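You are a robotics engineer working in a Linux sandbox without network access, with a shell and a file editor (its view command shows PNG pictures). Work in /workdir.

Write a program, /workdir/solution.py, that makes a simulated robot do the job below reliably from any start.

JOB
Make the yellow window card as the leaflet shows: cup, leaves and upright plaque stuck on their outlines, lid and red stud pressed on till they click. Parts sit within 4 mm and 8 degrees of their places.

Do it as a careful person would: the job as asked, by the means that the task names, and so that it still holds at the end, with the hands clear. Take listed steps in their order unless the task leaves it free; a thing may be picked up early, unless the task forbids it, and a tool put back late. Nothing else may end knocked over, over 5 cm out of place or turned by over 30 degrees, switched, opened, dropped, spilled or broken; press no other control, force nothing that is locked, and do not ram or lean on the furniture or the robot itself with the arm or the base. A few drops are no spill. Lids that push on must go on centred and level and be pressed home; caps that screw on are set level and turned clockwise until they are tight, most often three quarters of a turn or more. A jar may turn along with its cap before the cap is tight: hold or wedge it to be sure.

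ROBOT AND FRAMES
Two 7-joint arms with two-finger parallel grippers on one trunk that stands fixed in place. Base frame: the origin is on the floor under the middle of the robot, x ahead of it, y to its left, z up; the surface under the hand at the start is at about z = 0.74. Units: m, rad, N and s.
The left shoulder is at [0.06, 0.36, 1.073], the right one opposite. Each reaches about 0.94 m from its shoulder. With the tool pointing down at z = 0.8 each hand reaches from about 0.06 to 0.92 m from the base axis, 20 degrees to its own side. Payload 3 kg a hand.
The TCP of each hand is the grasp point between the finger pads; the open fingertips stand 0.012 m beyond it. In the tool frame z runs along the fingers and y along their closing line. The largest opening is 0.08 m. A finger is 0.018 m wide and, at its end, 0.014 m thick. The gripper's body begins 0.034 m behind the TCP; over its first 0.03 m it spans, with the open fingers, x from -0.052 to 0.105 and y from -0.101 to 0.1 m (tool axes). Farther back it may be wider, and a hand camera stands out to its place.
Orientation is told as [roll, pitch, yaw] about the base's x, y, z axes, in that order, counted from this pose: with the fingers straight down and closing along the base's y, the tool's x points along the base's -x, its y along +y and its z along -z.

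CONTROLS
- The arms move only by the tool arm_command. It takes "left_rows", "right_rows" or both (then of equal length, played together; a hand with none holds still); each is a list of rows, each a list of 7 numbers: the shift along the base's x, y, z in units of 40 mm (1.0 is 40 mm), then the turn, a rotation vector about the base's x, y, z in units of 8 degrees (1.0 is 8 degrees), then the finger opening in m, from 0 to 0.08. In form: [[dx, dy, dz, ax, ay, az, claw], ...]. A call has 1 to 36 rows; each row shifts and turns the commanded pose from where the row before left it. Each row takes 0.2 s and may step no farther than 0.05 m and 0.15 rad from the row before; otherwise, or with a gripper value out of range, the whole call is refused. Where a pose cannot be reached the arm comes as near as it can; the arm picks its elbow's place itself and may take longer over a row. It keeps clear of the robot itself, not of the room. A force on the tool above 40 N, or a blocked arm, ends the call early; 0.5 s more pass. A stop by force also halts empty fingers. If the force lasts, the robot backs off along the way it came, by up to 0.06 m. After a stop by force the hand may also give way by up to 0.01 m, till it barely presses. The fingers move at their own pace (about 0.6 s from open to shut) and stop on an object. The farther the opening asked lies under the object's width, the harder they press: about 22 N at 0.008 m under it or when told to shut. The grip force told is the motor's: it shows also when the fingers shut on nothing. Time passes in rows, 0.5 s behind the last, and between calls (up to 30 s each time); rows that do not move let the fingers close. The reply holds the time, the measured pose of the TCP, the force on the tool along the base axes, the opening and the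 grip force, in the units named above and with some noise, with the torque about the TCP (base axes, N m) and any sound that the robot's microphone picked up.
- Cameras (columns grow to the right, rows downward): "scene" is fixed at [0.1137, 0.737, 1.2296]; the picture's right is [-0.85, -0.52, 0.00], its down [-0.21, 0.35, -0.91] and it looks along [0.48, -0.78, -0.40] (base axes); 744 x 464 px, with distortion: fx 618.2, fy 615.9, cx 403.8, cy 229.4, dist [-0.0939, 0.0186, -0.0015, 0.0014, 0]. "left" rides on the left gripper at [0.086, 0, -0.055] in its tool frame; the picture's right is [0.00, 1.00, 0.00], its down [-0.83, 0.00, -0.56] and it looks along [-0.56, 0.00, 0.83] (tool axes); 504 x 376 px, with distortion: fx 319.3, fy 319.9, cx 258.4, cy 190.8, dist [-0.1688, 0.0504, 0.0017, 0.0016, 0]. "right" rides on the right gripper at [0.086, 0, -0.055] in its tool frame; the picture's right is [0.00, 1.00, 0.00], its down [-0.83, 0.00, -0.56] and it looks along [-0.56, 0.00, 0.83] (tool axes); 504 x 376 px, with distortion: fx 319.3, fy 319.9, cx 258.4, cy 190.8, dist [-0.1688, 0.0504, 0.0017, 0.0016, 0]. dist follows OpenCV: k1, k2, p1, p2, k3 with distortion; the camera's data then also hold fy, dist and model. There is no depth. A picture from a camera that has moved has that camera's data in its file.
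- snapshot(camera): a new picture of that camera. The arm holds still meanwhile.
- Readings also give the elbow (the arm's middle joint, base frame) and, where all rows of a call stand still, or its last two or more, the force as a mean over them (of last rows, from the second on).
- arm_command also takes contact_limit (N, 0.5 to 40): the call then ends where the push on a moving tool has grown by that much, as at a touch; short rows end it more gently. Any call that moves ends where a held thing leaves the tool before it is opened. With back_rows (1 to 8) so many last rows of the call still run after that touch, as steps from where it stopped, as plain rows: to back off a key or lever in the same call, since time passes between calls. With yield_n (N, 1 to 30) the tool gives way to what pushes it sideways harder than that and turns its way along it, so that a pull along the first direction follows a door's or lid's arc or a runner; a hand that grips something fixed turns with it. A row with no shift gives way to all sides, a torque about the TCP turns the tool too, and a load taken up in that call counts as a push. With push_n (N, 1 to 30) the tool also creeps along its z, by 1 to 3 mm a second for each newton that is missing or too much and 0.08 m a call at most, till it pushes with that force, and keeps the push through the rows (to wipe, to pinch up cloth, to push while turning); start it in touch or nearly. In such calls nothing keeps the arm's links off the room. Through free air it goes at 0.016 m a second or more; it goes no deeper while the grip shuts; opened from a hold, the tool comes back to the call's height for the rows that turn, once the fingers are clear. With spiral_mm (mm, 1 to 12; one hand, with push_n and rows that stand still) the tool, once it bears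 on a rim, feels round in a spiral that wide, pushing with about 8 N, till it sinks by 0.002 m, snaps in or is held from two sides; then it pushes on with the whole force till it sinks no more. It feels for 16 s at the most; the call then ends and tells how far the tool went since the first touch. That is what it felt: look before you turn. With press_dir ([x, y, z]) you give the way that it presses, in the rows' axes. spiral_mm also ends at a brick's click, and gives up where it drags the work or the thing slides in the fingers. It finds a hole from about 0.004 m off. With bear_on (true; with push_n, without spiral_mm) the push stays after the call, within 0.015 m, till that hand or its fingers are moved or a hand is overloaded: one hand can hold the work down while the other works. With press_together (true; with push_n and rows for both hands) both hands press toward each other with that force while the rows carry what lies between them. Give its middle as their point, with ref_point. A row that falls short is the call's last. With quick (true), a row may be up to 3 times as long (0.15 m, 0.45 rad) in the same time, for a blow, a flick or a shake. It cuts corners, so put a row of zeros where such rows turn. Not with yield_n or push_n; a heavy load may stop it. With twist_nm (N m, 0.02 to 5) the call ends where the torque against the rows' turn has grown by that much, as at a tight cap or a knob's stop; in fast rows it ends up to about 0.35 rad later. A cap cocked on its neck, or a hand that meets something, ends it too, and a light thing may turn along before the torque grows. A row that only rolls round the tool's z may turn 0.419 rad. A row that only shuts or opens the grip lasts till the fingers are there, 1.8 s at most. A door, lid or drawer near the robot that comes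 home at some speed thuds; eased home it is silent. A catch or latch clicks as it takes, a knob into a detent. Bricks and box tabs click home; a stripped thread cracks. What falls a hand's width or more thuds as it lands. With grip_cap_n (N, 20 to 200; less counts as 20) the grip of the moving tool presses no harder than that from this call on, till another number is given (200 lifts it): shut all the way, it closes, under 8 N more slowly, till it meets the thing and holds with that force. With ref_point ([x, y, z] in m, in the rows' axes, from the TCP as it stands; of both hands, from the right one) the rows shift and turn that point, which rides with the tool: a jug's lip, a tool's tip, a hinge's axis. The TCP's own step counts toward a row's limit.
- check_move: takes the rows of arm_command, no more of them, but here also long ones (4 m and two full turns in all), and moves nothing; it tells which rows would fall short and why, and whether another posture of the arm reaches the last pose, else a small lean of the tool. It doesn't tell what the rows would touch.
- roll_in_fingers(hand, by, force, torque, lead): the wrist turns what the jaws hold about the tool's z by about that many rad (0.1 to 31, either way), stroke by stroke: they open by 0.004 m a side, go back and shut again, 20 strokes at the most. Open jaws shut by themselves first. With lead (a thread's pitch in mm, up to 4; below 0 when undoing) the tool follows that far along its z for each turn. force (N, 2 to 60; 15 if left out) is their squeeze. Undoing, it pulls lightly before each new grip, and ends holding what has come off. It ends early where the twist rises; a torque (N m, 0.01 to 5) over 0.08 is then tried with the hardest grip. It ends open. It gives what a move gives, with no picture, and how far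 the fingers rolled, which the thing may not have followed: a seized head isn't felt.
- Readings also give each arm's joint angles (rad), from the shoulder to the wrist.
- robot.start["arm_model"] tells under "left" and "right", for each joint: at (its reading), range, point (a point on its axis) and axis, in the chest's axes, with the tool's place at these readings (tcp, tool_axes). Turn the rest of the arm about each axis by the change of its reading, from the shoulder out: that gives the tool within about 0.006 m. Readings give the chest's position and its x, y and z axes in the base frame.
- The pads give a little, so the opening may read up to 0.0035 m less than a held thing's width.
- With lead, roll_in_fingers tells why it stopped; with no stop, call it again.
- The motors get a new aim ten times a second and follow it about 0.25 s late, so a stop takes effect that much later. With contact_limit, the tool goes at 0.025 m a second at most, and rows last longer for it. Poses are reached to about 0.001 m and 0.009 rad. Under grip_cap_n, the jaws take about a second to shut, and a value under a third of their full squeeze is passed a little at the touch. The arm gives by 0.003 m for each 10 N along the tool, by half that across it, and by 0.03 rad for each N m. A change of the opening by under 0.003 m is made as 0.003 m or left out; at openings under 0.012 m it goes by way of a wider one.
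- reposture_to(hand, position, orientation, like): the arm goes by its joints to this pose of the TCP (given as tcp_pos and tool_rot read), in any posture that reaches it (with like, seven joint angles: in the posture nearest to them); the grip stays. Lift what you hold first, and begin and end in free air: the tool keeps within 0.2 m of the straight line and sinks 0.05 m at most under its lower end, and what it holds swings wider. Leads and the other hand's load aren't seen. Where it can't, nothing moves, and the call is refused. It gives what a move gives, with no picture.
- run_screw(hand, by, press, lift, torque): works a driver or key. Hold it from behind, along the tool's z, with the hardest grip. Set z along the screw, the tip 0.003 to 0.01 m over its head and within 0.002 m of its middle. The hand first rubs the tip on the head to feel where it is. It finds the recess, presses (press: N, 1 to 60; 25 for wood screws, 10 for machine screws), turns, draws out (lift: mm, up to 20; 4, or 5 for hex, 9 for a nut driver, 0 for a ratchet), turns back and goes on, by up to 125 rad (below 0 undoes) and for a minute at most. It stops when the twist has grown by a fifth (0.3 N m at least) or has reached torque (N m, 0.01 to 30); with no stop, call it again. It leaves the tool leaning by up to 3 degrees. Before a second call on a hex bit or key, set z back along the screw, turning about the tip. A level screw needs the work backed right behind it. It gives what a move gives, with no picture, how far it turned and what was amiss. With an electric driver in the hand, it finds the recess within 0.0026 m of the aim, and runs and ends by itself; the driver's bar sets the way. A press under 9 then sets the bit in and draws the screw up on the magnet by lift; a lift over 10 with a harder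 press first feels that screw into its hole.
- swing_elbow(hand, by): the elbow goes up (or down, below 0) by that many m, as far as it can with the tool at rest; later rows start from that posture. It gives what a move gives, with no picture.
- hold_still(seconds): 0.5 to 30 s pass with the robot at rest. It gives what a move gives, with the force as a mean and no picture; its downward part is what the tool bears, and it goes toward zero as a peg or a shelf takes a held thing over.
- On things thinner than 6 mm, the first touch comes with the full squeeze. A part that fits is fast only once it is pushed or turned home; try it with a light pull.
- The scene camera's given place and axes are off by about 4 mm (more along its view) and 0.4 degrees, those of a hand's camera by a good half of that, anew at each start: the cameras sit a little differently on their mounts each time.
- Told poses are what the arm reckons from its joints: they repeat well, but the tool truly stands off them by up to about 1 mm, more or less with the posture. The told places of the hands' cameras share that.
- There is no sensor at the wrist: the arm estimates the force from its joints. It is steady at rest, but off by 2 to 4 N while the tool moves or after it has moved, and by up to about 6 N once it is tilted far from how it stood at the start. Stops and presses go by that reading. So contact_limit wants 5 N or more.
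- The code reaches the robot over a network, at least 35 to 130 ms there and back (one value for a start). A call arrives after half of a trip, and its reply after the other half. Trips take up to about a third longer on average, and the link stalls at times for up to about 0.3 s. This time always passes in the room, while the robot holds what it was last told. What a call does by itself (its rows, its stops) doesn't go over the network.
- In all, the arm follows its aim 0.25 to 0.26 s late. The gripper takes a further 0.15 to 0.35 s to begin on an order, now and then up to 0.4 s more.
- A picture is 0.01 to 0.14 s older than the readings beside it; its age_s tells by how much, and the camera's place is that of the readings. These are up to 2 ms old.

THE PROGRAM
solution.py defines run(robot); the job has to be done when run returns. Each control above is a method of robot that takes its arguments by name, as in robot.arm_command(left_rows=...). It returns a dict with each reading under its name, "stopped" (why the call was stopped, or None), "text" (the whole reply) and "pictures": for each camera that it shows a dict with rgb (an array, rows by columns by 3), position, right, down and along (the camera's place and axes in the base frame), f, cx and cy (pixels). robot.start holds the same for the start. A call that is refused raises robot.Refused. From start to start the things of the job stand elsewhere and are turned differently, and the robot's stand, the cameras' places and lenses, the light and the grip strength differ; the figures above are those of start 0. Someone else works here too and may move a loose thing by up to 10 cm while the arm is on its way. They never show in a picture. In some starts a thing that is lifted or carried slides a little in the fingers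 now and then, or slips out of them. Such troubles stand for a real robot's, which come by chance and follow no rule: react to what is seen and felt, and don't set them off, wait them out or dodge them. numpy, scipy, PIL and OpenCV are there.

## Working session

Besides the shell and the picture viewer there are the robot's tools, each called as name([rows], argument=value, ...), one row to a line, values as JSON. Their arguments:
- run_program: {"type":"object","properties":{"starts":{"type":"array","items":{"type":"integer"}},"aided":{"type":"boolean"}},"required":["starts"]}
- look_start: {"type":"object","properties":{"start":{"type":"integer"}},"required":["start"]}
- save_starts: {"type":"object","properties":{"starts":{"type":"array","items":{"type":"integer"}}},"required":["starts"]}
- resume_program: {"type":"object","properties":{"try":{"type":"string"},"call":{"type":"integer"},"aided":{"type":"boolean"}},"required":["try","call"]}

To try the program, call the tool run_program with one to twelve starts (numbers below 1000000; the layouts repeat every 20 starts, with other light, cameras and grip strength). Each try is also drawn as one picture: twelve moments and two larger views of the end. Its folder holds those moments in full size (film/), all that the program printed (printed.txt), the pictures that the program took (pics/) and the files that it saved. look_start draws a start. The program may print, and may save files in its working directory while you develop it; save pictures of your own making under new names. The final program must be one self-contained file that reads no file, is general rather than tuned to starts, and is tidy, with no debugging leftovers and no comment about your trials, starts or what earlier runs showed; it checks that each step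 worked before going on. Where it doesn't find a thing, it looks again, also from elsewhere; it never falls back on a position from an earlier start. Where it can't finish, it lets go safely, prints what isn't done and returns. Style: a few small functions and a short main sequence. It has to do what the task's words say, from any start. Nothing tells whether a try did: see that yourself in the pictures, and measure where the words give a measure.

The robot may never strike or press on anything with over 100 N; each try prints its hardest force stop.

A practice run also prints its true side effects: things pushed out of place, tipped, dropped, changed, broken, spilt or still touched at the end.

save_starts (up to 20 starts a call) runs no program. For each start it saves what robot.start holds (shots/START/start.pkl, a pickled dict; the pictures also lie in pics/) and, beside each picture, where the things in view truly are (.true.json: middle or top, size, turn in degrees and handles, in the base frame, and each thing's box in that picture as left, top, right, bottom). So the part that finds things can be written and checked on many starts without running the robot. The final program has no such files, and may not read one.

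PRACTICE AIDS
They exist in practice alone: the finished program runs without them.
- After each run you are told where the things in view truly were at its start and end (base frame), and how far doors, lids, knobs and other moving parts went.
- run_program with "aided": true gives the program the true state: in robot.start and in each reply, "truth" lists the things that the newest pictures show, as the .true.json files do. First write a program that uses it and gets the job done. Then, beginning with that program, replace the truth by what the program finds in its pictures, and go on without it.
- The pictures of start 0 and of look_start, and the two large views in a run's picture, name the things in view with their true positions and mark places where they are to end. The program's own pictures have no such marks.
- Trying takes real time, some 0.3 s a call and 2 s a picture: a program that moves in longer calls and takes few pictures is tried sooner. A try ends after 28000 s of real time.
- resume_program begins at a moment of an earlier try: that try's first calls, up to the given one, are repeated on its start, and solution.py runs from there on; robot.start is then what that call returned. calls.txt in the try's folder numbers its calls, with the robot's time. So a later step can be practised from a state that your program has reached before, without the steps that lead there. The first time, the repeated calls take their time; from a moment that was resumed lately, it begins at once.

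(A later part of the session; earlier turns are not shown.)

```bash
cd /workdir; cat dev/p3.py
```

```text
# ---------------------------------------------------------------- the steps

def sits(bench, hand, kind, place, limit):
    """Where the thing lies on the card, if that is within the limit of its place and not askew."""
    period = {'leaf': 180, 'plaque': 360}.get(kind)
    for off in bench.inspect(hand, kind, place):
        if gap(off, pose()) < limit and (not period or abs(wrap(angles(off)[0], 0, period)) < 5):
            return place @ pose(*off[:2, 3])


def fetch(bench, kind, place):
    """Picks the thing up. A leaf or plaque that is wedged on the card or hidden by it is tipped out first."""
    if kind not in SPARE:
        return bench.pick(kind, place)
    for hand in bench.right, bench.left:
        with suppress(Unfinished):
            return bench.pick(kind, place, leans=(0,))
        carry_card(bench, pose(y=-0.12 * hand.sign) @ bench.card, tipper=hand)
        bench.survey()
    return bench.pick(kind, place, leans=(0,))


def stick_on(bench, kind, place, hand=None):
    """Sets a thing on its outline, unless the hand just left it there, and presses it fast."""
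    for limit in np.linspace(0.0027, 0.0032, TRIES):
        if hand is None:
            hand = fetch(bench, kind, place)
            goal = bench.bring(hand, place)
            if goal is not None:
                hand.set_down(goal)
                hand.release()
            else:
                bench.things[kind] = []
        lies = sits(bench, hand, kind, place, limit)
        if lies is not None and bench.press_on(hand, kind, lies):
            if sits(bench, hand, kind, place, limit + 0.0005) is not None:
                return lies
        hand = None
    raise Unfinished(f'the {kind} does not sit on its outline')


def stick_cup(bench):
    bench.cup = stick_on(bench, 'cup', RING)


def next_spot(beads):
    """The spot at the cup's wall that leaves the most room between all three beads."""
    plans = combinations([pose(yaw=yaw) @ pose(0.012) for yaw in AROUND], 3 - len(beads))
    return max(plans, key=lambda plan: min(gap(a, b) for a in plan for b in (*plan, *beads) if a is not b))[0]


def put_bead(bench, spot):
    """Lets a bead go below the rim, over a spot of the cup's floor; gives the hand that did."""
    place = spot @ pose(-0.004, 0, TOPS['cup'] - CUP_FLOOR - GRIPS['bead'].tips)
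    hand = bench.pick('bead', place)
    goal = bench.bring(hand, place)
    if goal is not None:
        hand.set_down(goal)
        hand.move(pose(*0.004 * (bench.card @ spot)[:2, 0], 0.001) @ hand.pose, step=0.002)
        hand.release()
    return hand


def lie_flat(bench, hand):
    """Shuts the fingers along the rim, both ways. A bead caught on its edge is taken out and laid down."""
    rim, caught = pose(*(bench.card @ raised(bench.cup, TOPS['cup'] + 0.012))[:3, 3]), False
    for yaw in 0, -90 * hand.sign:
        grip = Grip(0.008, 0.04, 0, pose(yaw=yaw))
        hand.opening = grip.opening
        bench.travel(hand, raised(rim @ grip.pose, 0.015))
        hand.set_down(rim @ grip.pose)
        hand.close_on('bead', grip)
        caught |= hand.width > 0.003
        hand.lift(0.03)
        if hand.holds():
            hand.held = pose(0, 0, -0.025, roll=28)
            bench.set_aside(hand, bench.free_spot(rim))
            bench.find_card(hand)
            break
    return not caught


def fill_cup(bench):
    floor, beads = raised(bench.cup, CUP_FLOOR), []
    for _ in range(3 * TRIES):
        if len(beads) < 3:
            hand = put_bead(bench, floor @ next_spot(beads))
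        elif lie_flat(bench, hand):
            return
        beads = bench.inspect(hand, 'bead', floor)
    raise Unfinished('the beads do not lie flat in the cup')


def close_cup(bench):
    """Sets the lid on the cup, lets go and presses on its middle till it clicks."""
    seat = raised(bench.cup, LID_SEAT)

    def over_cup(view):
        cup, share = fit([view], LOOKS['cup'], bench.card @ raised(seat, -LID_SEAT), (3, 3, 1, 0.1, 0.5, 0.5))
        return pose(*within(bench.card, cup)[:2, 3], seat[2, 3]) if share > 0.5 else seat

    for _ in range(TRIES):
        hand = bench.pick('lid', seat)
        goal = bench.bring(hand, seat, aim=over_cup)
        if goal is not None:
            hand.clicked = False
            hand.set_down(goal)
            hand.release()
            for off in bench.inspect(hand, 'lid', seat):
                if gap(off, pose()) < 0.005 and not hand.clicked:
                    bench.press_on(hand, 'lid', seat @ pose(*off[:2, 3]), 25)
            if hand.clicked:
                stick_on(bench, 'lid', LID, hand)
                return
    raise Unfinished('the lid does not click')


def folding_place(bench):
    """Where both hands reach the card best, with its hinge to the left."""
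    x, y = bench.board.mean(1)
    return pose(np.clip(0.62, x - 0.07, x + 0.04), np.clip(-0.03, y - 0.09, y + 0.05), BOARD, yaw=-90)


def ready_stud(bench, card):
    """Sees that the stud lies where the right hand gets it while the left one holds the card shut."""
    for _ in range(TRIES):
        stud = bench.locate('stud')
        (near, far), (right, _) = bench.board
        x, y = stud[:2, 3]
        if near < x < min(far - 0.02, 0.78) and right < y < card[1, 3] - 0.13:
            return
        spot = bench.free_spot(card, (-0.26, -0.15))
        bench.set_aside(bench.pick('stud', within(bench.card, spot)), spot)
    raise Unfinished('the stud cannot be put within reach')


def tip_out(hand):
    """Tilts the held card toward the hand's side, so that what lies loose on it slides off."""
    level = raised(hand.pose, 0.035)
    about = pose(*level[:3, 3])
    tilts = [about @ pose(roll=-roll * hand.sign) @ within(about, level) for roll in range(0, 57, 4)]
    hand.move(*tilts)
    hand.move(*tilts[::-1])


def carry_card(bench, target, tipper=None):
    """Carries the card by its lid to the target, turning it over the middle of the board."""
    hands, leans = ([tipper], (0,)) if tipper else (bench.hands, LEANS)
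    for _ in range(TRIES):
        if gap(bench.card, target) < 0.02 and abs(angles(within(target, bench.card))[0]) < 8:
            return
        plans = {h: bench.plan_grasp(h, 'lid', bench.card @ LID, target @ LID, leans, True) for h in hands}
        hand = min(plans, key=lambda h: plans[h][0])
        grip, hand.opening = LID @ plans[hand][1].pose, GRIPS['lid'].opening
        bench.travel(hand, raised(bench.card @ grip, HOVER))
        if not bench.track_card(hand.look()):
            bench.find_card(hand)
            continue
        if hand.take('lid', bench.card @ LID, plans[hand][1]):
            if tipper:
                tip_out(hand)
            goal = raised(target @ grip, 0.035)
            middle = pose(bench.board[0].mean() - 0.04, target[1, 3], goal[2, 3])
            path = [np.c_[p[:, :3], middle[:, 3]] for p in (hand.pose, goal)]
            hand.move(*path, goal, step=0.02)
            bench.card = hand.pose @ np.linalg.inv(grip)
            bench.card[2, 3] = BOARD
            if hand.holds():
                hand.set_down(target @ grip)
            hand.release()
        bench.things['cup'] = bench.things['lid'] = bench.things['bead'] = []
        stick_on(bench, 'lid', LID, hand)
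    raise Unfinished('the card cannot be moved')


def on_cover(card, radius, angle, lean):
    """The left hand's pose with its fingertips' edge on the cover, that far from the hinge."""
    return card @ pose(-0.05, -0.063, 0.0013, lean=-angle) @ pose(-radius, lean=angle + lean) @ pose(-0.009, 0, 0.012)


LIFTING = ((0.096, 9, 20), (0.095, 15, 25), (0.094, 22, 30), (0.092, 30, 35), (0.09, 45, 40),
           (0.088, 60, 45), (0.088, 75, 45), (0.088, 90, 45), (0.086, 100, 45))
FOLDING = (0.078, 110, 45), (0.064, 120, 40), (0.052, 130, 34), (0.042, 140, 27)
SHUTTING = (0.042, 150, 22), (0.042, 160, 20)


def fold_cover(bench):
    """The right hand pins the back panel while the left one swings the cover over and keeps it down."""
    left, right = bench.hands
    bench.find_card(left)
    card = bench.card
    left.opening, right.opening = 0.0, 0.08
    under = on_cover(card, 0.112, 4.5, 18)
    bench.travel(left, raised(under, 0.02))
    left.move(under, step=0.01, contact_limit=6)
    left.busy = True
    pin = card @ pose(0.042, -0.054, 0.0013, 180, 17, 3) @ pose(0.009, 0.054, 0.012)
    bench.travel(right, raised(pin, 0.012))
    right.touch(raised(pin, -0.004), 5)
    right.press(15, bear_on=True)
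    left.move(on_cover(card, 0.096, 5, 18), step=0.005)
    left.move(*(on_cover(card, *at) for at in LIFTING), step=0.012)
    left.move(*(on_cover(card, *at) for at in FOLDING), step=0.005)
    right.move(card @ pose(0.005, 0, 0.015) @ within(card, right.pose),
               card @ pose(0.085, 0, 0.075) @ within(card, right.pose), step=0.02)
    left.move(*(on_cover(card, *at) for at in SHUTTING), raised(on_cover(card, 0.042, 180, 20), 0.006), step=0.004)
    bench.card_kind = 'shut card'


def is_shut(bench):
    """Whether the right hand sees the printed flower on its side of the window."""
    bench.travel(bench.right, raised(bench.card @ POST @ pose(yaw=180, lean=12), HOVER))
    view = bench.right.look()
    if not bench.track_card(view):
        return False
    petals = carry(bench.card @ RING, circle(37, 1)[None, np.arange(-7, 8), 0, :3])
    return np.mean(sample(view.tone['yellow'], view.pixels(petals)) < 0) > 0.6


def press_stud(bench):
    """The right hand presses the stud home, leaning away from the left one, which then lets go."""
    for _ in range(TRIES):
        ready_stud(bench, folding_place(bench))
        hand = bench.pick('stud', POST, (12,))
        hand.clicked = False
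        goal = bench.bring(hand, POST, turns=(180,))
        if goal is not None:
            hand.set_down(raised(goal, 0.002))
            if hand.holds() and not hand.clicked:
                hand.move(raised(hand.pose, -0.02), step=0.002, contact_limit=25)
            hand.release()
        lies = sits(bench, hand, 'stud', POST, 0.004)
        if lies is not None and not hand.clicked:
            bench.press_on(hand, 'stud', lies, 30)
        if lies is not None and hand.clicked:
            bench.left.lift(0.04)
            bench.left.busy = False
            return
    raise Unfinished('the stud does not click')


def shut_card(bench):
    target = folding_place(bench)
    for _ in range(3):
        ready_stud(bench, target)
        carry_card(bench, target)
        fold_cover(bench)
        if is_shut(bench):
            return
        bench.left.lift(0.12)
        bench.left.busy, bench.card_kind = False, 'card'
        bench.find_card(bench.right)
    raise Unfinished('the cover does not fold shut')


STEPS = {'cup': stick_cup, 'beads': fill_cup, 'lid': close_cup, 'fold': shut_card, 'stud': press_stud,
         'first leaf': lambda bench: stick_on(bench, 'leaf', LEAVES[0]),
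         'second leaf': lambda bench: stick_on(bench, 'leaf', LEAVES[1]),
         'plaque': lambda bench: stick_on(bench, 'plaque', PLAQUE)}


def clear_away(bench):
    """Sets down what a hand still holds and takes both hands back."""
    for hand in bench.hands[::-1]:
        if hand.holds():
            hand.move(raised(hand.pose, TABLE - hand.pose[2, 3]), step=0.004, contact_limit=6)
            hand.release()
        hand.lift(0.03)
    for hand in bench.hands:
        bench.park(hand)


def run(robot):
    bench, to_do = Bench(robot), list(STEPS)
    try:
        for name, step in STEPS.items():
            step(bench)
            to_do.remove(name)
        print('The card is made.')
    except (Unfinished, robot.Refused) as trouble:
        print(f'Not done: {", ".join(to_do)} ({trouble}).')
    with suppress(Unfinished, robot.Refused):
        clear_away(bench)
```

```bash
cd /workdir; cat dev/p2.py
```

```text
# ---------------------------------------------------------------- one hand

class Hand:
    """An arm with its gripper and camera, and the thing that it holds."""

    def __init__(self, robot, side):
        self.robot, self.side = robot, side
        self.sign = 1 if side == 'left' else -1
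        self.shoulder = np.array([0.06, 0.36 * self.sign, 1.073])
        self.home, self.ready = pose(0.38, 0.35 * self.sign, 1.0), pose(0.57, 0.33 * self.sign, 0.95)
        self.opening, self.bumps = 0.08, []
        self.kind = self.grip = self.held = None
        self.busy = self.clicked = False
        self.read(robot.start)
        self.mount = mounting_error(robot.start['pictures'][side], self.pose)

    def read(self, reply):
        roll, pitch, yaw = np.degrees(reply[self.side + '_tool_rot'])
        self.pose = pose(*reply[self.side + '_tcp_pos'], yaw, -pitch, roll)
        self.width, self.stopped = reply[self.side + '_width'], bool(reply.get('stopped'))
        self.clicked |= 'snap' in str(reply.get('heard'))

    def look(self):
        return View(self.robot.snapshot(camera=self.side)['pictures'][self.side], self.mount)

    def attitude(self, of):
        """Yaw, lean and roll, with the yaw counted within the wrist's range."""
        yaw, lean, roll = angles(of)
        return np.array([wrap(yaw, -65 * self.sign), lean, roll])

    def strain(self, goal):
        """How far the pose lies beyond comfortable reach or on the other hand's side, in mm and degrees."""
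        arm = goal[:3, 3] + 0.207 * goal[:3, 2] - self.shoulder
        wrist = 1000 * np.hypot(arm @ goal[:3, 2], np.linalg.norm(arm @ goal[:3, :2]) - 0.088)
        twist = self.attitude(goal)[0] - np.degrees(np.arctan2(arm[1], arm[0])) + 45 * self.sign
        across = -1000 * self.sign * goal[1, 3]
        return np.maximum([wrist - 708, (wrist - 690) / 10, abs(twist) - 150, across - 170, across / 200], 0).sum()

    def send(self, rows, **options):
        """Plays the rows; tells whether they were stopped."""
        for first in range(0, len(rows), 36):
            part = [[*map(float, row), self.opening] for row in rows[first:first + 36]]
            self.read(self.robot.arm_command(**{self.side + '_rows': part}, **options))
            if self.stopped:
                return True
        return False

    def move(self, *path, step=0.035, **options):
        """Goes through the poses, step metres a row; tells whether it was stopped."""
        rows, start = [], self.pose
        for goal in path:
            shift, a, b = goal[:3, 3] - start[:3, 3], self.attitude(start), self.attitude(goal)
            count = int(max(np.linalg.norm(shift) / step, np.linalg.norm(b - a) / 7.5)) + 1
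            turns = [pose(0, 0, 0, *between)[:3, :3] for between in np.linspace(a, b, count + 1)]
            rows += [[*shift / count / 0.04, *Rotation.from_matrix(new @ old.T).as_rotvec(degrees=True) / 8]
                     for old, new in zip(turns, turns[1:])]
            start = goal
        return self.send(rows + [np.zeros(6)], **options)

    def parked(self):
        return gap(self.pose, self.home) < 0.01

    def raise_elbow(self):
        self.read(self.robot.swing_elbow(hand=self.side, by=0.3))

    def swing_to(self, goal):
        """Goes to an upright pose by the joints, so that the elbow ends on top however it has drifted."""
        with suppress(self.robot.Refused):
            self.read(self.robot.reposture_to(hand=self.side, position=goal[:3, 3].tolist(),
                                              orientation=[0, 0, 0], like=[0, 0.1, 0, 2.3, 0, 0.7, 0]))

    def touch(self, goal, force=6):
        """Eases toward the pose till it meets something; tells whether it did."""
        return self.move(goal, step=0.0016, contact_limit=force)

    def press(self, force, **options):
        self.send(np.zeros((8, 6)), push_n=force, press_dir=[0, 0, -1], **options)

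    def set_fingers(self, opening):
        self.opening = opening
        self.send(np.zeros((2, 6)), grip_cap_n=20 if self.kind == 'cup' else 200)

    def close_on(self, kind, grip):
        self.kind, self.grip, self.held = kind, grip, np.linalg.inv(grip.pose)
        self.set_fingers(0)

    def holds(self):
        if self.kind and abs(self.width - self.grip.width) > 0.004:
            self.kind = None
        return self.kind is not None

    def lift(self, height):
        self.move(raised(self.pose, height), step=0.015)

    def take(self, kind, thing, grip, peel=False):
        """Comes down on the thing, grips, peels it off if glued and lifts; tells whether it holds it."""
        goal = thing @ grip.pose
        self.move(raised(goal, 0.02), step=0.01)
        if self.move(goal, step=0.005, contact_limit=8):
            if self.pose[2, 3] > goal[2, 3] + 0.0035:
                self.bumps += list(carry(goal, fingertips(grip)))
                self.lift(0.03)
                return False
            self.lift(0.001)
        self.close_on(kind, grip)
        if self.holds():
            tilted = [raised(self.pose, 0.008) @ pose(roll=12)] if peel else []
            self.move(*tilted, raised(self.pose, 0.035), step=0.015)
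        if not self.holds():
            self.release()
        return self.holds()

    def set_down(self, goal):
        """Comes down on the pose till the held thing or the fingers touch; tells whether they did."""
        self.move(raised(goal, 0.009), step=0.005)
        return self.touch(raised(goal, -0.009))

    def release(self):
        """Takes the load off and opens by stages, so that the pads do not drag the thing."""
        self.lift(0.001)
        self.kind = None
        for opening in np.minimum(self.width + np.array([0.0035, 0.012]), 0.08):
            self.set_fingers(float(opening))
        self.lift(0.04)


# ---------------------------------------------------------------- where things go and how they are gripped

RING, POST = pose(0, 0.030, 0.0013), pose(0.037, -0.020, 0.003)
LEAVES = pose(-0.016, -0.027, 0.0026, yaw=-35), pose(0.013, -0.033, 0.0026, yaw=35)
PLAQUE = pose(0, -0.060, 0.0026, yaw=90)
CUP_FLOOR, LID_SEAT = 0.003, 0.009
LID = raised(RING, LID_SEAT)
TOPS = {'cup': 0.0165, 'lid': 0.010, 'stud': 0.009, 'leaf': 0.005, 'plaque': 0.005}

# The width between the pads, the opening on the way down, the fingertips' height over the foot,
# and the hand's pose in the frame of the thing.
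Grip = namedtuple('Grip', 'width opening tips pose spare', defaults=(pose(), False))
GRIPS = {'cup': Grip(0.0475, 0.066, 0.003), 'lid': Grip(0.0545, 0.072, 0.002),
         'bead': Grip(0.015, 0.032, 0.004), 'stud': Grip(0.016, 0.032, 0.002),
         'leaf': Grip(0.012, 0.028, 0.0), 'plaque': Grip(0.055, 0.07, 0.0005)}
# A spare grip serves only to move a thing that is hemmed in to a free spot.
SPARE = {'leaf': [Grip(0.012, 0.02, 0.0, pose(x), True) for x in (0, -0.007, 0.007)]
         + [Grip(0.025, 0.036, 0.0, pose(0, y, yaw=90), True) for y in (0, -0.005, 0.005)],
         'plaque': [Grip(0.015, 0.026, 0.0005, pose(0, y, yaw=90), True) for y in (0, -0.02, 0.02)]}
# A leaf or plaque that is not face up has its y along it; one hand takes its ends, the other its sides.
BY_ENDS = {'leaf': Grip(0.025, 0.04, 0.001, spare=True), 'plaque': Grip(0.055, 0.07, 0.001, spare=True)}
BY_SIDES = Grip(0.0135, 0.028, 0.001, pose(yaw=90))
AROUND = tuple(range(-180, 180, 10))
LEANS = 0, 8, 15, 24, -8, -15, -22, -30
# The underside of the gripper's body: the bar along the fingers' way and the one that bears the camera.
BODY = (oblong(20, 100, 34)[:, 0, :3],
        edges([(52, 18, 36), (-101, 12, 43), (-101, -12, 43), (52, -18, 36), (52, 18, 36)])[:, 0, :3])


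def gripping(grip, yaw, lean):
    """The grip turned and leaned so that the thing lies near the fingertips' low corner."""
    back = np.clip(0.00025 * lean, -0.005, 0.005)
    rise = (0.009 - abs(back)) * abs(np.sin(np.radians(lean)))
    return grip._replace(pose=grip.pose @ pose(0, 0, grip.tips + rise, yaw, lean) @ pose(back, 0, 0.012))


def alike(kind):
    """The turns that leave a thing as it is."""
    return {'leaf': (0, 180), 'plaque': (0,)}.get(kind, AROUND)


def fingertips(grip):
    return np.array([(0, side * (grip.opening / 2 + 0.007), -0.012) for side in (-1, 1)])


def hand_points(grip):
    """The outermost points of the open hand."""
    tips = [(x, y, -0.012) for x in (-0.009, 0, 0.009)
            for y in np.linspace(grip.width / 2 + 0.003, grip.opening / 2 + 0.014, 6)]
    finger = np.array(tips + [(0, grip.opening / 2 + 0.03, 0.015)])
    return np.vstack([finger, finger * [1, -1, 1], *BODY])


# ---------------------------------------------------------------- the bench

class Bench:
    """Both hands and what they have seen."""

    def __init__(self, robot):
        self.left, self.right = self.hands = Hand(robot, 'left'), Hand(robot, 'right')
        self.things = {kind: [] for kind in GRIPS}
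        self.board = self.card = self.rails = None
        self.card_kind, self.cup = 'card', RING

    # -- knowing where things are

    def survey(self, round_=0):
        """Pictures the whole board with the free hands, from other places in each round."""
        views = []
        for hand in (hand for hand in self.hands if not hand.busy):
            side = (0.21, 0.12, 0.3)[round_] * hand.sign
            hand.opening = hand.opening if hand.kind else 0.08
            for x, lean in ((0.70, -10), (0.55, -28)):
                self.travel(hand, pose(x + 0.03 * round_, side, 1.04 - 0.03 * round_, lean=lean))
                views.append(hand.look())
        if self.board is None:
            self.board = find_board(views)
        self.note(views, GRIPS)
        self.card = next(iter(find(views, self.card_kind, self.board)), self.card)
        if self.rails is None:
            self.rails = [(kind, raised(t, -TOPS[kind])) for kind in SPARE for t in self.things[kind]
                          if t[2, 3] > BOARD + 0.004]
        return views

    def note(self, views, kinds):
        """Replaces what was known of these kinds by what the pictures show."""
        for kind in kinds:
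            seen = find(views, kind, self.board, self.things[kind])
            unseen = [t for t in self.things[kind]
                      if nearest(seen, t, 0.015) is None and not any(view.shows(t) for view in views)]
            self.things[kind] = seen + unseen

    def forget(self, place, kinds):
        for kind in kinds:
            self.things[kind] = [t for t in self.things[kind] if gap(t, place) > 0.005]

    def loose(self, kind, place):
        """The things of this kind that are not in the cup or on another outline than the place."""
        taken, reach = ([RING], 0.028) if kind == 'bead' else ([p for p in LEAVES if p is not place], 0.007)
        return [thing for thing in self.things[kind]
                if kind not in ('bead', 'leaf') or nearest(taken, within(self.card, thing), reach) is None]

    def locate(self, kind, place=None):
        """A loose thing of this kind; looks for it and for the card where they are not known."""
        for round_ in range(TRIES + 1):
            if self.card is not None and self.loose(kind, place):
                return self.loose(kind, place)[0]
            if round_ < TRIES:
                views = self.survey(round_ % 3)
                if kind in BY_ENDS:
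                    self.turn_up(kind, views)
        raise Unfinished(f'no {kind} is in sight' if self.card is not None else 'the card is not in sight')

    def track_card(self, view):
        """Brings the card's pose up to date; tells whether it lies about where it did."""
        card, share = measure(view, self.card_kind, self.card, self.board)
        if share > 0.15 and gap(card, self.card) < 0.01:
            self.card = card
            return True
        return False

    def find_card(self, hand):
        """Finds the card from above its last place, or else anywhere on the board."""
        for round_ in range(4):
            x, y = self.card[:2, 3]
            self.travel(hand, pose(min(x, 0.72), y, BOARD + 0.2, lean=-8))
            for card in find([hand.look()], self.card_kind, self.board)[:1]:
                self.card = card
                return
            if round_ < 3:
                self.survey(round_)
        raise Unfinished('the card is not in sight')

    # -- keeping clear

    def standing(self):
        """Kinds and poses of all that stands on the board; a rail counts as what first lay on it."""
        return self.rails + [(kind, thing) for kind, things in self.things.items() for thing in things]

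    def free_spot(self, near, beside=(-0.12, 0.12)):
        """The bare spot of the board that is closest to a place, within a range of y from it."""
        ys = np.arange(*np.clip(near[1, 3] + beside, -0.3, 0.3), 0.02)
        others = [thing for _, thing in self.standing()]
        others += [self.card @ pose(u, v) for u in np.arange(-0.15, 0.06, 0.05) for v in (-0.075, 0, 0.075)
                   if u > -0.06 or self.card_kind == 'card']
        spots = [pose(x, y, BOARD) for x in np.arange(self.board[0, 0] + 0.03, 0.72, 0.02) for y in ys]
        return min(spots, key=lambda spot: gap(spot, near) + 5 * max(0.07 - gap(spot, nearest(others, spot)), 0))

    def relief(self, but):
        """A function that gives the height of what stands under points, leaving out one place."""
        grid = plane((0.2, 1.1), (-0.7, 0.7), 0, 0.002)
        x, far = grid[..., 0], self.board[0, 1]
        height = np.where(over(self.board, grid), BOARD, TABLE)
        u, v, _ = np.moveaxis(carry(np.linalg.inv(self.card), grid), -1, 0)
        if self.card_kind == 'card':
            height = np.where((abs(u + 0.1) < 0.05) & (abs(v) < 0.075), BOARD - 0.22 * (u + 0.05), height)
        height = np.float32(np.maximum(height, TABLE + 1.7 * (x - max(far + 0.015, but[0, 3] + 0.02))))
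        shapes = [carry(thing, LOOKS[kind].outline[:, 0, :3]) for kind, thing in self.standing()
                  if gap(thing, but) > 0.007]
        shapes += [carry(raised(hand.pose, 0.2), bar) for hand in self.hands if hand.busy for bar in BODY]
        for shape in sorted(shapes, key=lambda shape: shape[0, 2]):
            cells = np.rint((shape - grid[0, 0])[:, 1::-1] / 0.002).astype(np.int32)
            cv2.fillConvexPoly(height, cv2.convexHull(cells), shape[0, 2])
        layers = np.dstack([cv2.dilate(height, cv2.getStructuringElement(cv2.MORPH_ELLIPSE, (n, n))) for n in (3, 5, 9)])
        return lambda points: layers[tuple(np.clip(np.rint((points[:, :2] - grid[0, 0, :2]) / 0.002).astype(int),
                                                   0, np.array(height.shape) - 1).T)]

    def cost(self, hand, grip, goal, relief):
        """How awkward a hand pose is: out of reach, in the way of things, blocked before, or turned far."""
        points = carry(goal, hand_points(grip))
        crowding = np.maximum(relief(points) - points[:, 2:], 0).max(0) @ [4000, 1500, 500]
        for bump in hand.bumps:
            crowding += 3000 * max(0.015 - np.linalg.norm(carry(goal, fingertips(grip)) - bump, axis=1).min(), 0)
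        yaw, lean, roll = hand.attitude(goal)
        return 5 * hand.strain(goal) + crowding + 0.02 * abs(yaw) + 0.25 * (abs(lean) + abs(roll)) + 25 * grip.spare

    def plan_grasp(self, hand, kind, thing, place, leans, rigid=False):
        """The cost of the grip that serves best both at the thing and at its place, and that grip."""
        here, there = self.relief(thing), self.relief(place)
        options = []
        for way, lean in product([GRIPS[kind], *SPARE.get(kind, ())], leans):
            grips = [gripping(way, yaw, lean) for yaw in ((0, 180) if kind in SPARE else AROUND)]
            taking = np.array([self.cost(hand, way, thing @ grip.pose, here) for grip in grips])
            if not way.spare:
                placing = np.array([self.cost(hand, way, place @ grip.pose, there) for grip in grips])
            turning = [0.01 * np.abs(hand.attitude(thing @ g.pose) - hand.attitude(hand.pose)).sum() for g in grips]
            free = len(alike(kind)) > 1 and not rigid
            options += zip(taking + turning + (placing.min() if free else placing), grips)
        return min(options, key=lambda option: option[0])

    def handiest(self, thing, grips):
        """The hand and the grip that are least awkward at the thing."""
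        relief = self.relief(thing)
        return min(product(self.hands, grips), key=lambda way: self.cost(*way, thing @ way[1].pose, relief))

    def other(self, hand):
        return self.right if hand is self.left else self.left

    def turning_place(self, hand, at):
        """The pose drawn in to where the hand turns freely: within reach, clear of the leaflet and a busy hand."""
        other, arm = self.other(hand), at[:2, 3] - hand.shoulder[:2]
        reach = 0.77 - 0.207 * np.linalg.norm(at[:2, 2])
        limits = (np.inf if self.board is None else self.board[0, 1] - 0.07,
                  other.pose[1, 3] - 0.17 if other.busy else np.inf)
        return pose(*np.minimum(hand.shoulder[:2] + arm * min(reach / np.linalg.norm(arm), 1), limits) - at[:2, 3]) @ at

    def park(self, hand):
        if not hand.parked():
            self.cross(hand, hand.ready)
            hand.swing_to(hand.home)
            self.cross(hand, hand.home)

    def travel(self, hand, goal):
        """Goes to the pose; the other hand makes way unless it is busy."""
        if not self.other(hand).busy:
            self.park(self.other(hand))
        if hand.parked():
            hand.swing_to(hand.ready)
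        self.cross(hand, goal)

    def cross(self, hand, goal):
        """Moves high over the board."""
        path = [raised(p, max(BOARD + CARRY + 0.015 - p[2, 3], 0)) for p in (hand.pose, goal)]
        if np.abs(hand.attitude(goal) - hand.attitude(hand.pose)).max() > 20:
            path[1:1] = [self.turning_place(hand, p) for p in path]
        for _ in range(3):
            if not hand.move(*path, goal) and np.linalg.norm((hand.pose - goal)[:3, 3]) < 0.004:
                return
            if hand.stopped:
                hand.lift(0.02)
                hand.raise_elbow()
            path = []
        raise Unfinished(f'the {hand.side} hand cannot get where it has to go')

    # -- taking and setting down

    def pick(self, kind, place, leans=LEANS):
        """Takes up a loose thing of this kind, for a place on the card; gives the hand that holds it."""
        for attempt in range(1, 2 * TRIES):
            thing = self.locate(kind, place)
            goal = self.card @ place
            plans = {h: self.plan_grasp(h, kind, thing, goal, leans) for h in self.hands if not h.busy}
            hand = min(plans, key=lambda h: plans[h][0])
            if plans[hand][0] > 1000 / attempt:
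                break
            hand.opening = plans[hand][1].opening
            self.travel(hand, raised(thing @ plans[hand][1].pose, HOVER))
            view = hand.look()
            self.note([view], GRIPS)
            thing = nearest(self.loose(kind, place), thing, 0.02)
            if thing is None:
                continue
            if self.grasp(hand, kind, thing, self.plan_grasp(hand, kind, thing, goal, leans)[1], view):
                self.left.bumps, self.right.bumps = [], []
                if not hand.grip.spare:
                    return hand
                self.set_aside(hand, self.free_spot(thing))
        raise Unfinished(f'the {kind} cannot be picked up')

    def grasp(self, hand, kind, thing, grip, high_view):
        """Takes a last look from close by, grips and lifts; tells whether the hand holds the thing."""
        hand.opening = grip.opening
        self.travel(hand, raised(thing @ grip.pose, CLOSE))
        view = hand.look()
        self.note([view], [kind])
        close = nearest(self.things[kind], thing, 0.006)
        if close is None or close is thing:
            self.forget(thing, [kind])
            close = pinpoint([high_view, view], kind, thing)
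        if close is None:
            return False
        if kind == 'leaf':
            close = max(close, close @ pose(yaw=180), key=lambda t: t[:3, 0] @ thing[:3, 0])
        glued = kind not in ('bead', 'stud') and (abs(within(self.card, close)[:2, 3]) < (0.05, 0.075)).all()
        if not hand.take(kind, close, grip, peel=glued):
            return False
        if glued and not self.track_card(hand.look()):
            hand.set_down(close @ grip.pose)
            hand.release()
            self.find_card(hand)
            return False
        if not LOOKS[kind].period:
            hand.held = hand.held @ pose(yaw=angles(grip.pose)[0])
        self.forget(close, GRIPS)
        return True

    def set_aside(self, hand, spot):
        kind, goal = hand.kind, spot @ self.plan_placing(hand, spot, AROUND) @ np.linalg.inv(hand.held)
        self.travel(hand, raised(goal, CLOSE))
        hand.set_down(goal)
        hand.release()
        hand.lift(0.035)
        self.note([hand.look()], [kind])

    def turn_up(self, kind, views):
        """Finds a leaf or plaque that shows its bare wood, makes sure from right above and turns it."""
        seen = partial(bare_wood, length=BY_ENDS[kind].width + 0.002, board=self.board, cup=self.card @ RING)
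        above = [Grip(0, 0.08, 0, pose(yaw=yaw) @ pose(0.05, 0, 0.07, lean=-25)) for yaw in AROUND]
        for rough, _ in chain(*map(seen, views)):
            hand, grip = self.handiest(rough, above)
            hand.opening = grip.opening
            self.travel(hand, rough @ grip.pose)
            for thing, width in seen(hand.look()):
                if gap(thing, rough) < 0.03:
                    return self.turn(kind, thing, on_edge=width < 0.009)

    def turn(self, kind, thing, on_edge):
        """Lays a thing down that stands on its edge; else turns it over from hand to hand."""
        ways = [way._replace(pose=way.pose @ pose(x)) for way in (BY_ENDS[kind], BY_SIDES)[:2 - on_edge]
                for x in (0, -0.004, 0.004) if way.spare or not x]
        hand, grip = self.handiest(thing, [gripping(*way) for way in product(ways, (0, 180), (0, -15))])
        hand.opening = grip.opening
        self.travel(hand, raised(thing @ grip.pose, CLOSE))
        if not hand.take(kind, thing, grip):
            return
        if on_edge:
            hand.held = pose(0, 0, -0.018, lean=40)
        else:
            hand = self.hand_over(hand, BY_SIDES if grip.spare else BY_ENDS[kind])
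            thing = pose(0.55, 0.03 * hand.sign)
        if hand.holds():
            self.set_aside(hand, self.free_spot(thing))

    def hand_over(self, giver, way):
        """The hands meet tip to tip, level and crosswise; gives the one that has the thing then."""
        taker, meeting = self.other(giver), pose(max(self.board[0, 0] + 0.1, 0.58), 0.13, 0.92)
        apart = {hand: meeting @ pose(y=0.15 * hand.sign) for hand in self.hands}
        self.travel(giver, raised(apart[giver], -0.1))
        giver.move(apart[giver], meeting @ pose(lean=45 * giver.sign, roll=-90 * giver.sign))
        if giver.holds():
            thing = giver.pose @ giver.held @ pose(z=TOPS[giver.kind], roll=180)
            grip = min((gripping(way, yaw, 0) for yaw in (0, 180)), key=lambda g: abs(angles(thing @ g.pose)[0]))
            taker.opening = grip.opening
            taker.move(apart[taker], thing @ grip.pose @ pose(z=0.05))
            taker.move(thing @ grip.pose, step=0.005, contact_limit=10)
            taker.close_on(giver.kind, grip)
        empty, keeper = (giver, taker) if taker.holds() else (taker, giver)
        empty.kind = None
        empty.set_fingers(0.08)
        for hand in empty, keeper:
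            hand.move(hand.pose @ pose(z=0.05), apart[hand])
            hand.raise_elbow()
        return keeper

    def check_hold(self, hand, view):
        """Measures how the thing sits in the fingers; tells whether it is still there."""
        if not hand.holds():
            return False
        look, held = LOOKS[hand.kind], hand.pose @ hand.held
        spread = (2, 1, 1.5, 4 if look.period else 0.1, 4, 1)
        fits = [fit([view], look, raised(held, -slid), spread, 0.004) for slid in (0, 0.003, 0.006)]
        thing, share = max(fits, key=lambda f: f[1] + 0.25 * (f is fits[0]))
        if share > 0.3:
            hand.held = within(hand.pose, thing)
        return True

    def plan_placing(self, hand, place, turns=None):
        """The turn of the place that is handiest for the held thing."""
        relief, grip = self.relief(place), np.linalg.inv(hand.held)
        return min((pose(yaw=yaw) for yaw in turns or alike(hand.kind)),
                   key=lambda turn: self.cost(hand, hand.grip, place @ turn @ grip, relief))

    def bring(self, hand, place, turns=None, aim=None):
        """Lines the held thing up over a place on the card; gives the hand's pose for setting it there.

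        aim, given the picture from high above, may shift the place. Gives None if the thing is lost.
        """
        for _ in range(TRIES):
            turn = self.plan_placing(hand, self.card @ place, turns)
            for height in (HOVER if aim else CARRY, 0.015):
                self.travel(hand, raised(self.card @ place @ turn @ np.linalg.inv(hand.held), height))
                view = hand.look()
                if not self.check_hold(hand, view):
                    return None
                if not self.track_card(view):
                    self.find_card(hand)
                    break
                if aim and height == HOVER:
                    place = aim(view)
            else:
                return self.card @ place @ turn @ np.linalg.inv(hand.held)
        raise Unfinished('the card cannot be made out from close by')

    def inspect(self, hand, kind, place):
        """Looks down on the card from over the hand; gives the things near the place, in its frame."""
        hand.lift(BOARD + 0.1 - hand.pose[2, 3])
        view = hand.look()
        if not self.track_card(view):
            self.find_card(hand)
            view = hand.look()
        self.note([view], [kind])
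        place = self.card @ place
        if kind == 'bead':
            return beads_on(view, place)
        near = [place] + [thing for thing in self.things[kind] if gap(thing, place) < 0.02]
        fits = [settle(view, kind, thing, place[2, 3]) for thing in near]
        return [within(place, thing) for thing in distinct(fits, LOOKS[kind])]

    def press_on(self, hand, kind, place, force=10):
        """Presses on a thing's top with the fingertips: shut, or as wide as the cup's rim."""
        yaw, lean, roll = angles(hand.pose)
        top = raised(self.card @ place, TOPS[kind])
        top = pose(*top[:3, 3], yaw, lean, roll) @ pose(np.clip(0.001 * lean, -0.009, 0.009), 0, 0.012)
        hand.opening = 0.036 if kind == 'cup' else 0.0
        self.travel(hand, raised(top, 0.015))
        felt = hand.set_down(top)
        if felt:
            hand.press(force)
        hand.lift(0.04)
        return felt
```

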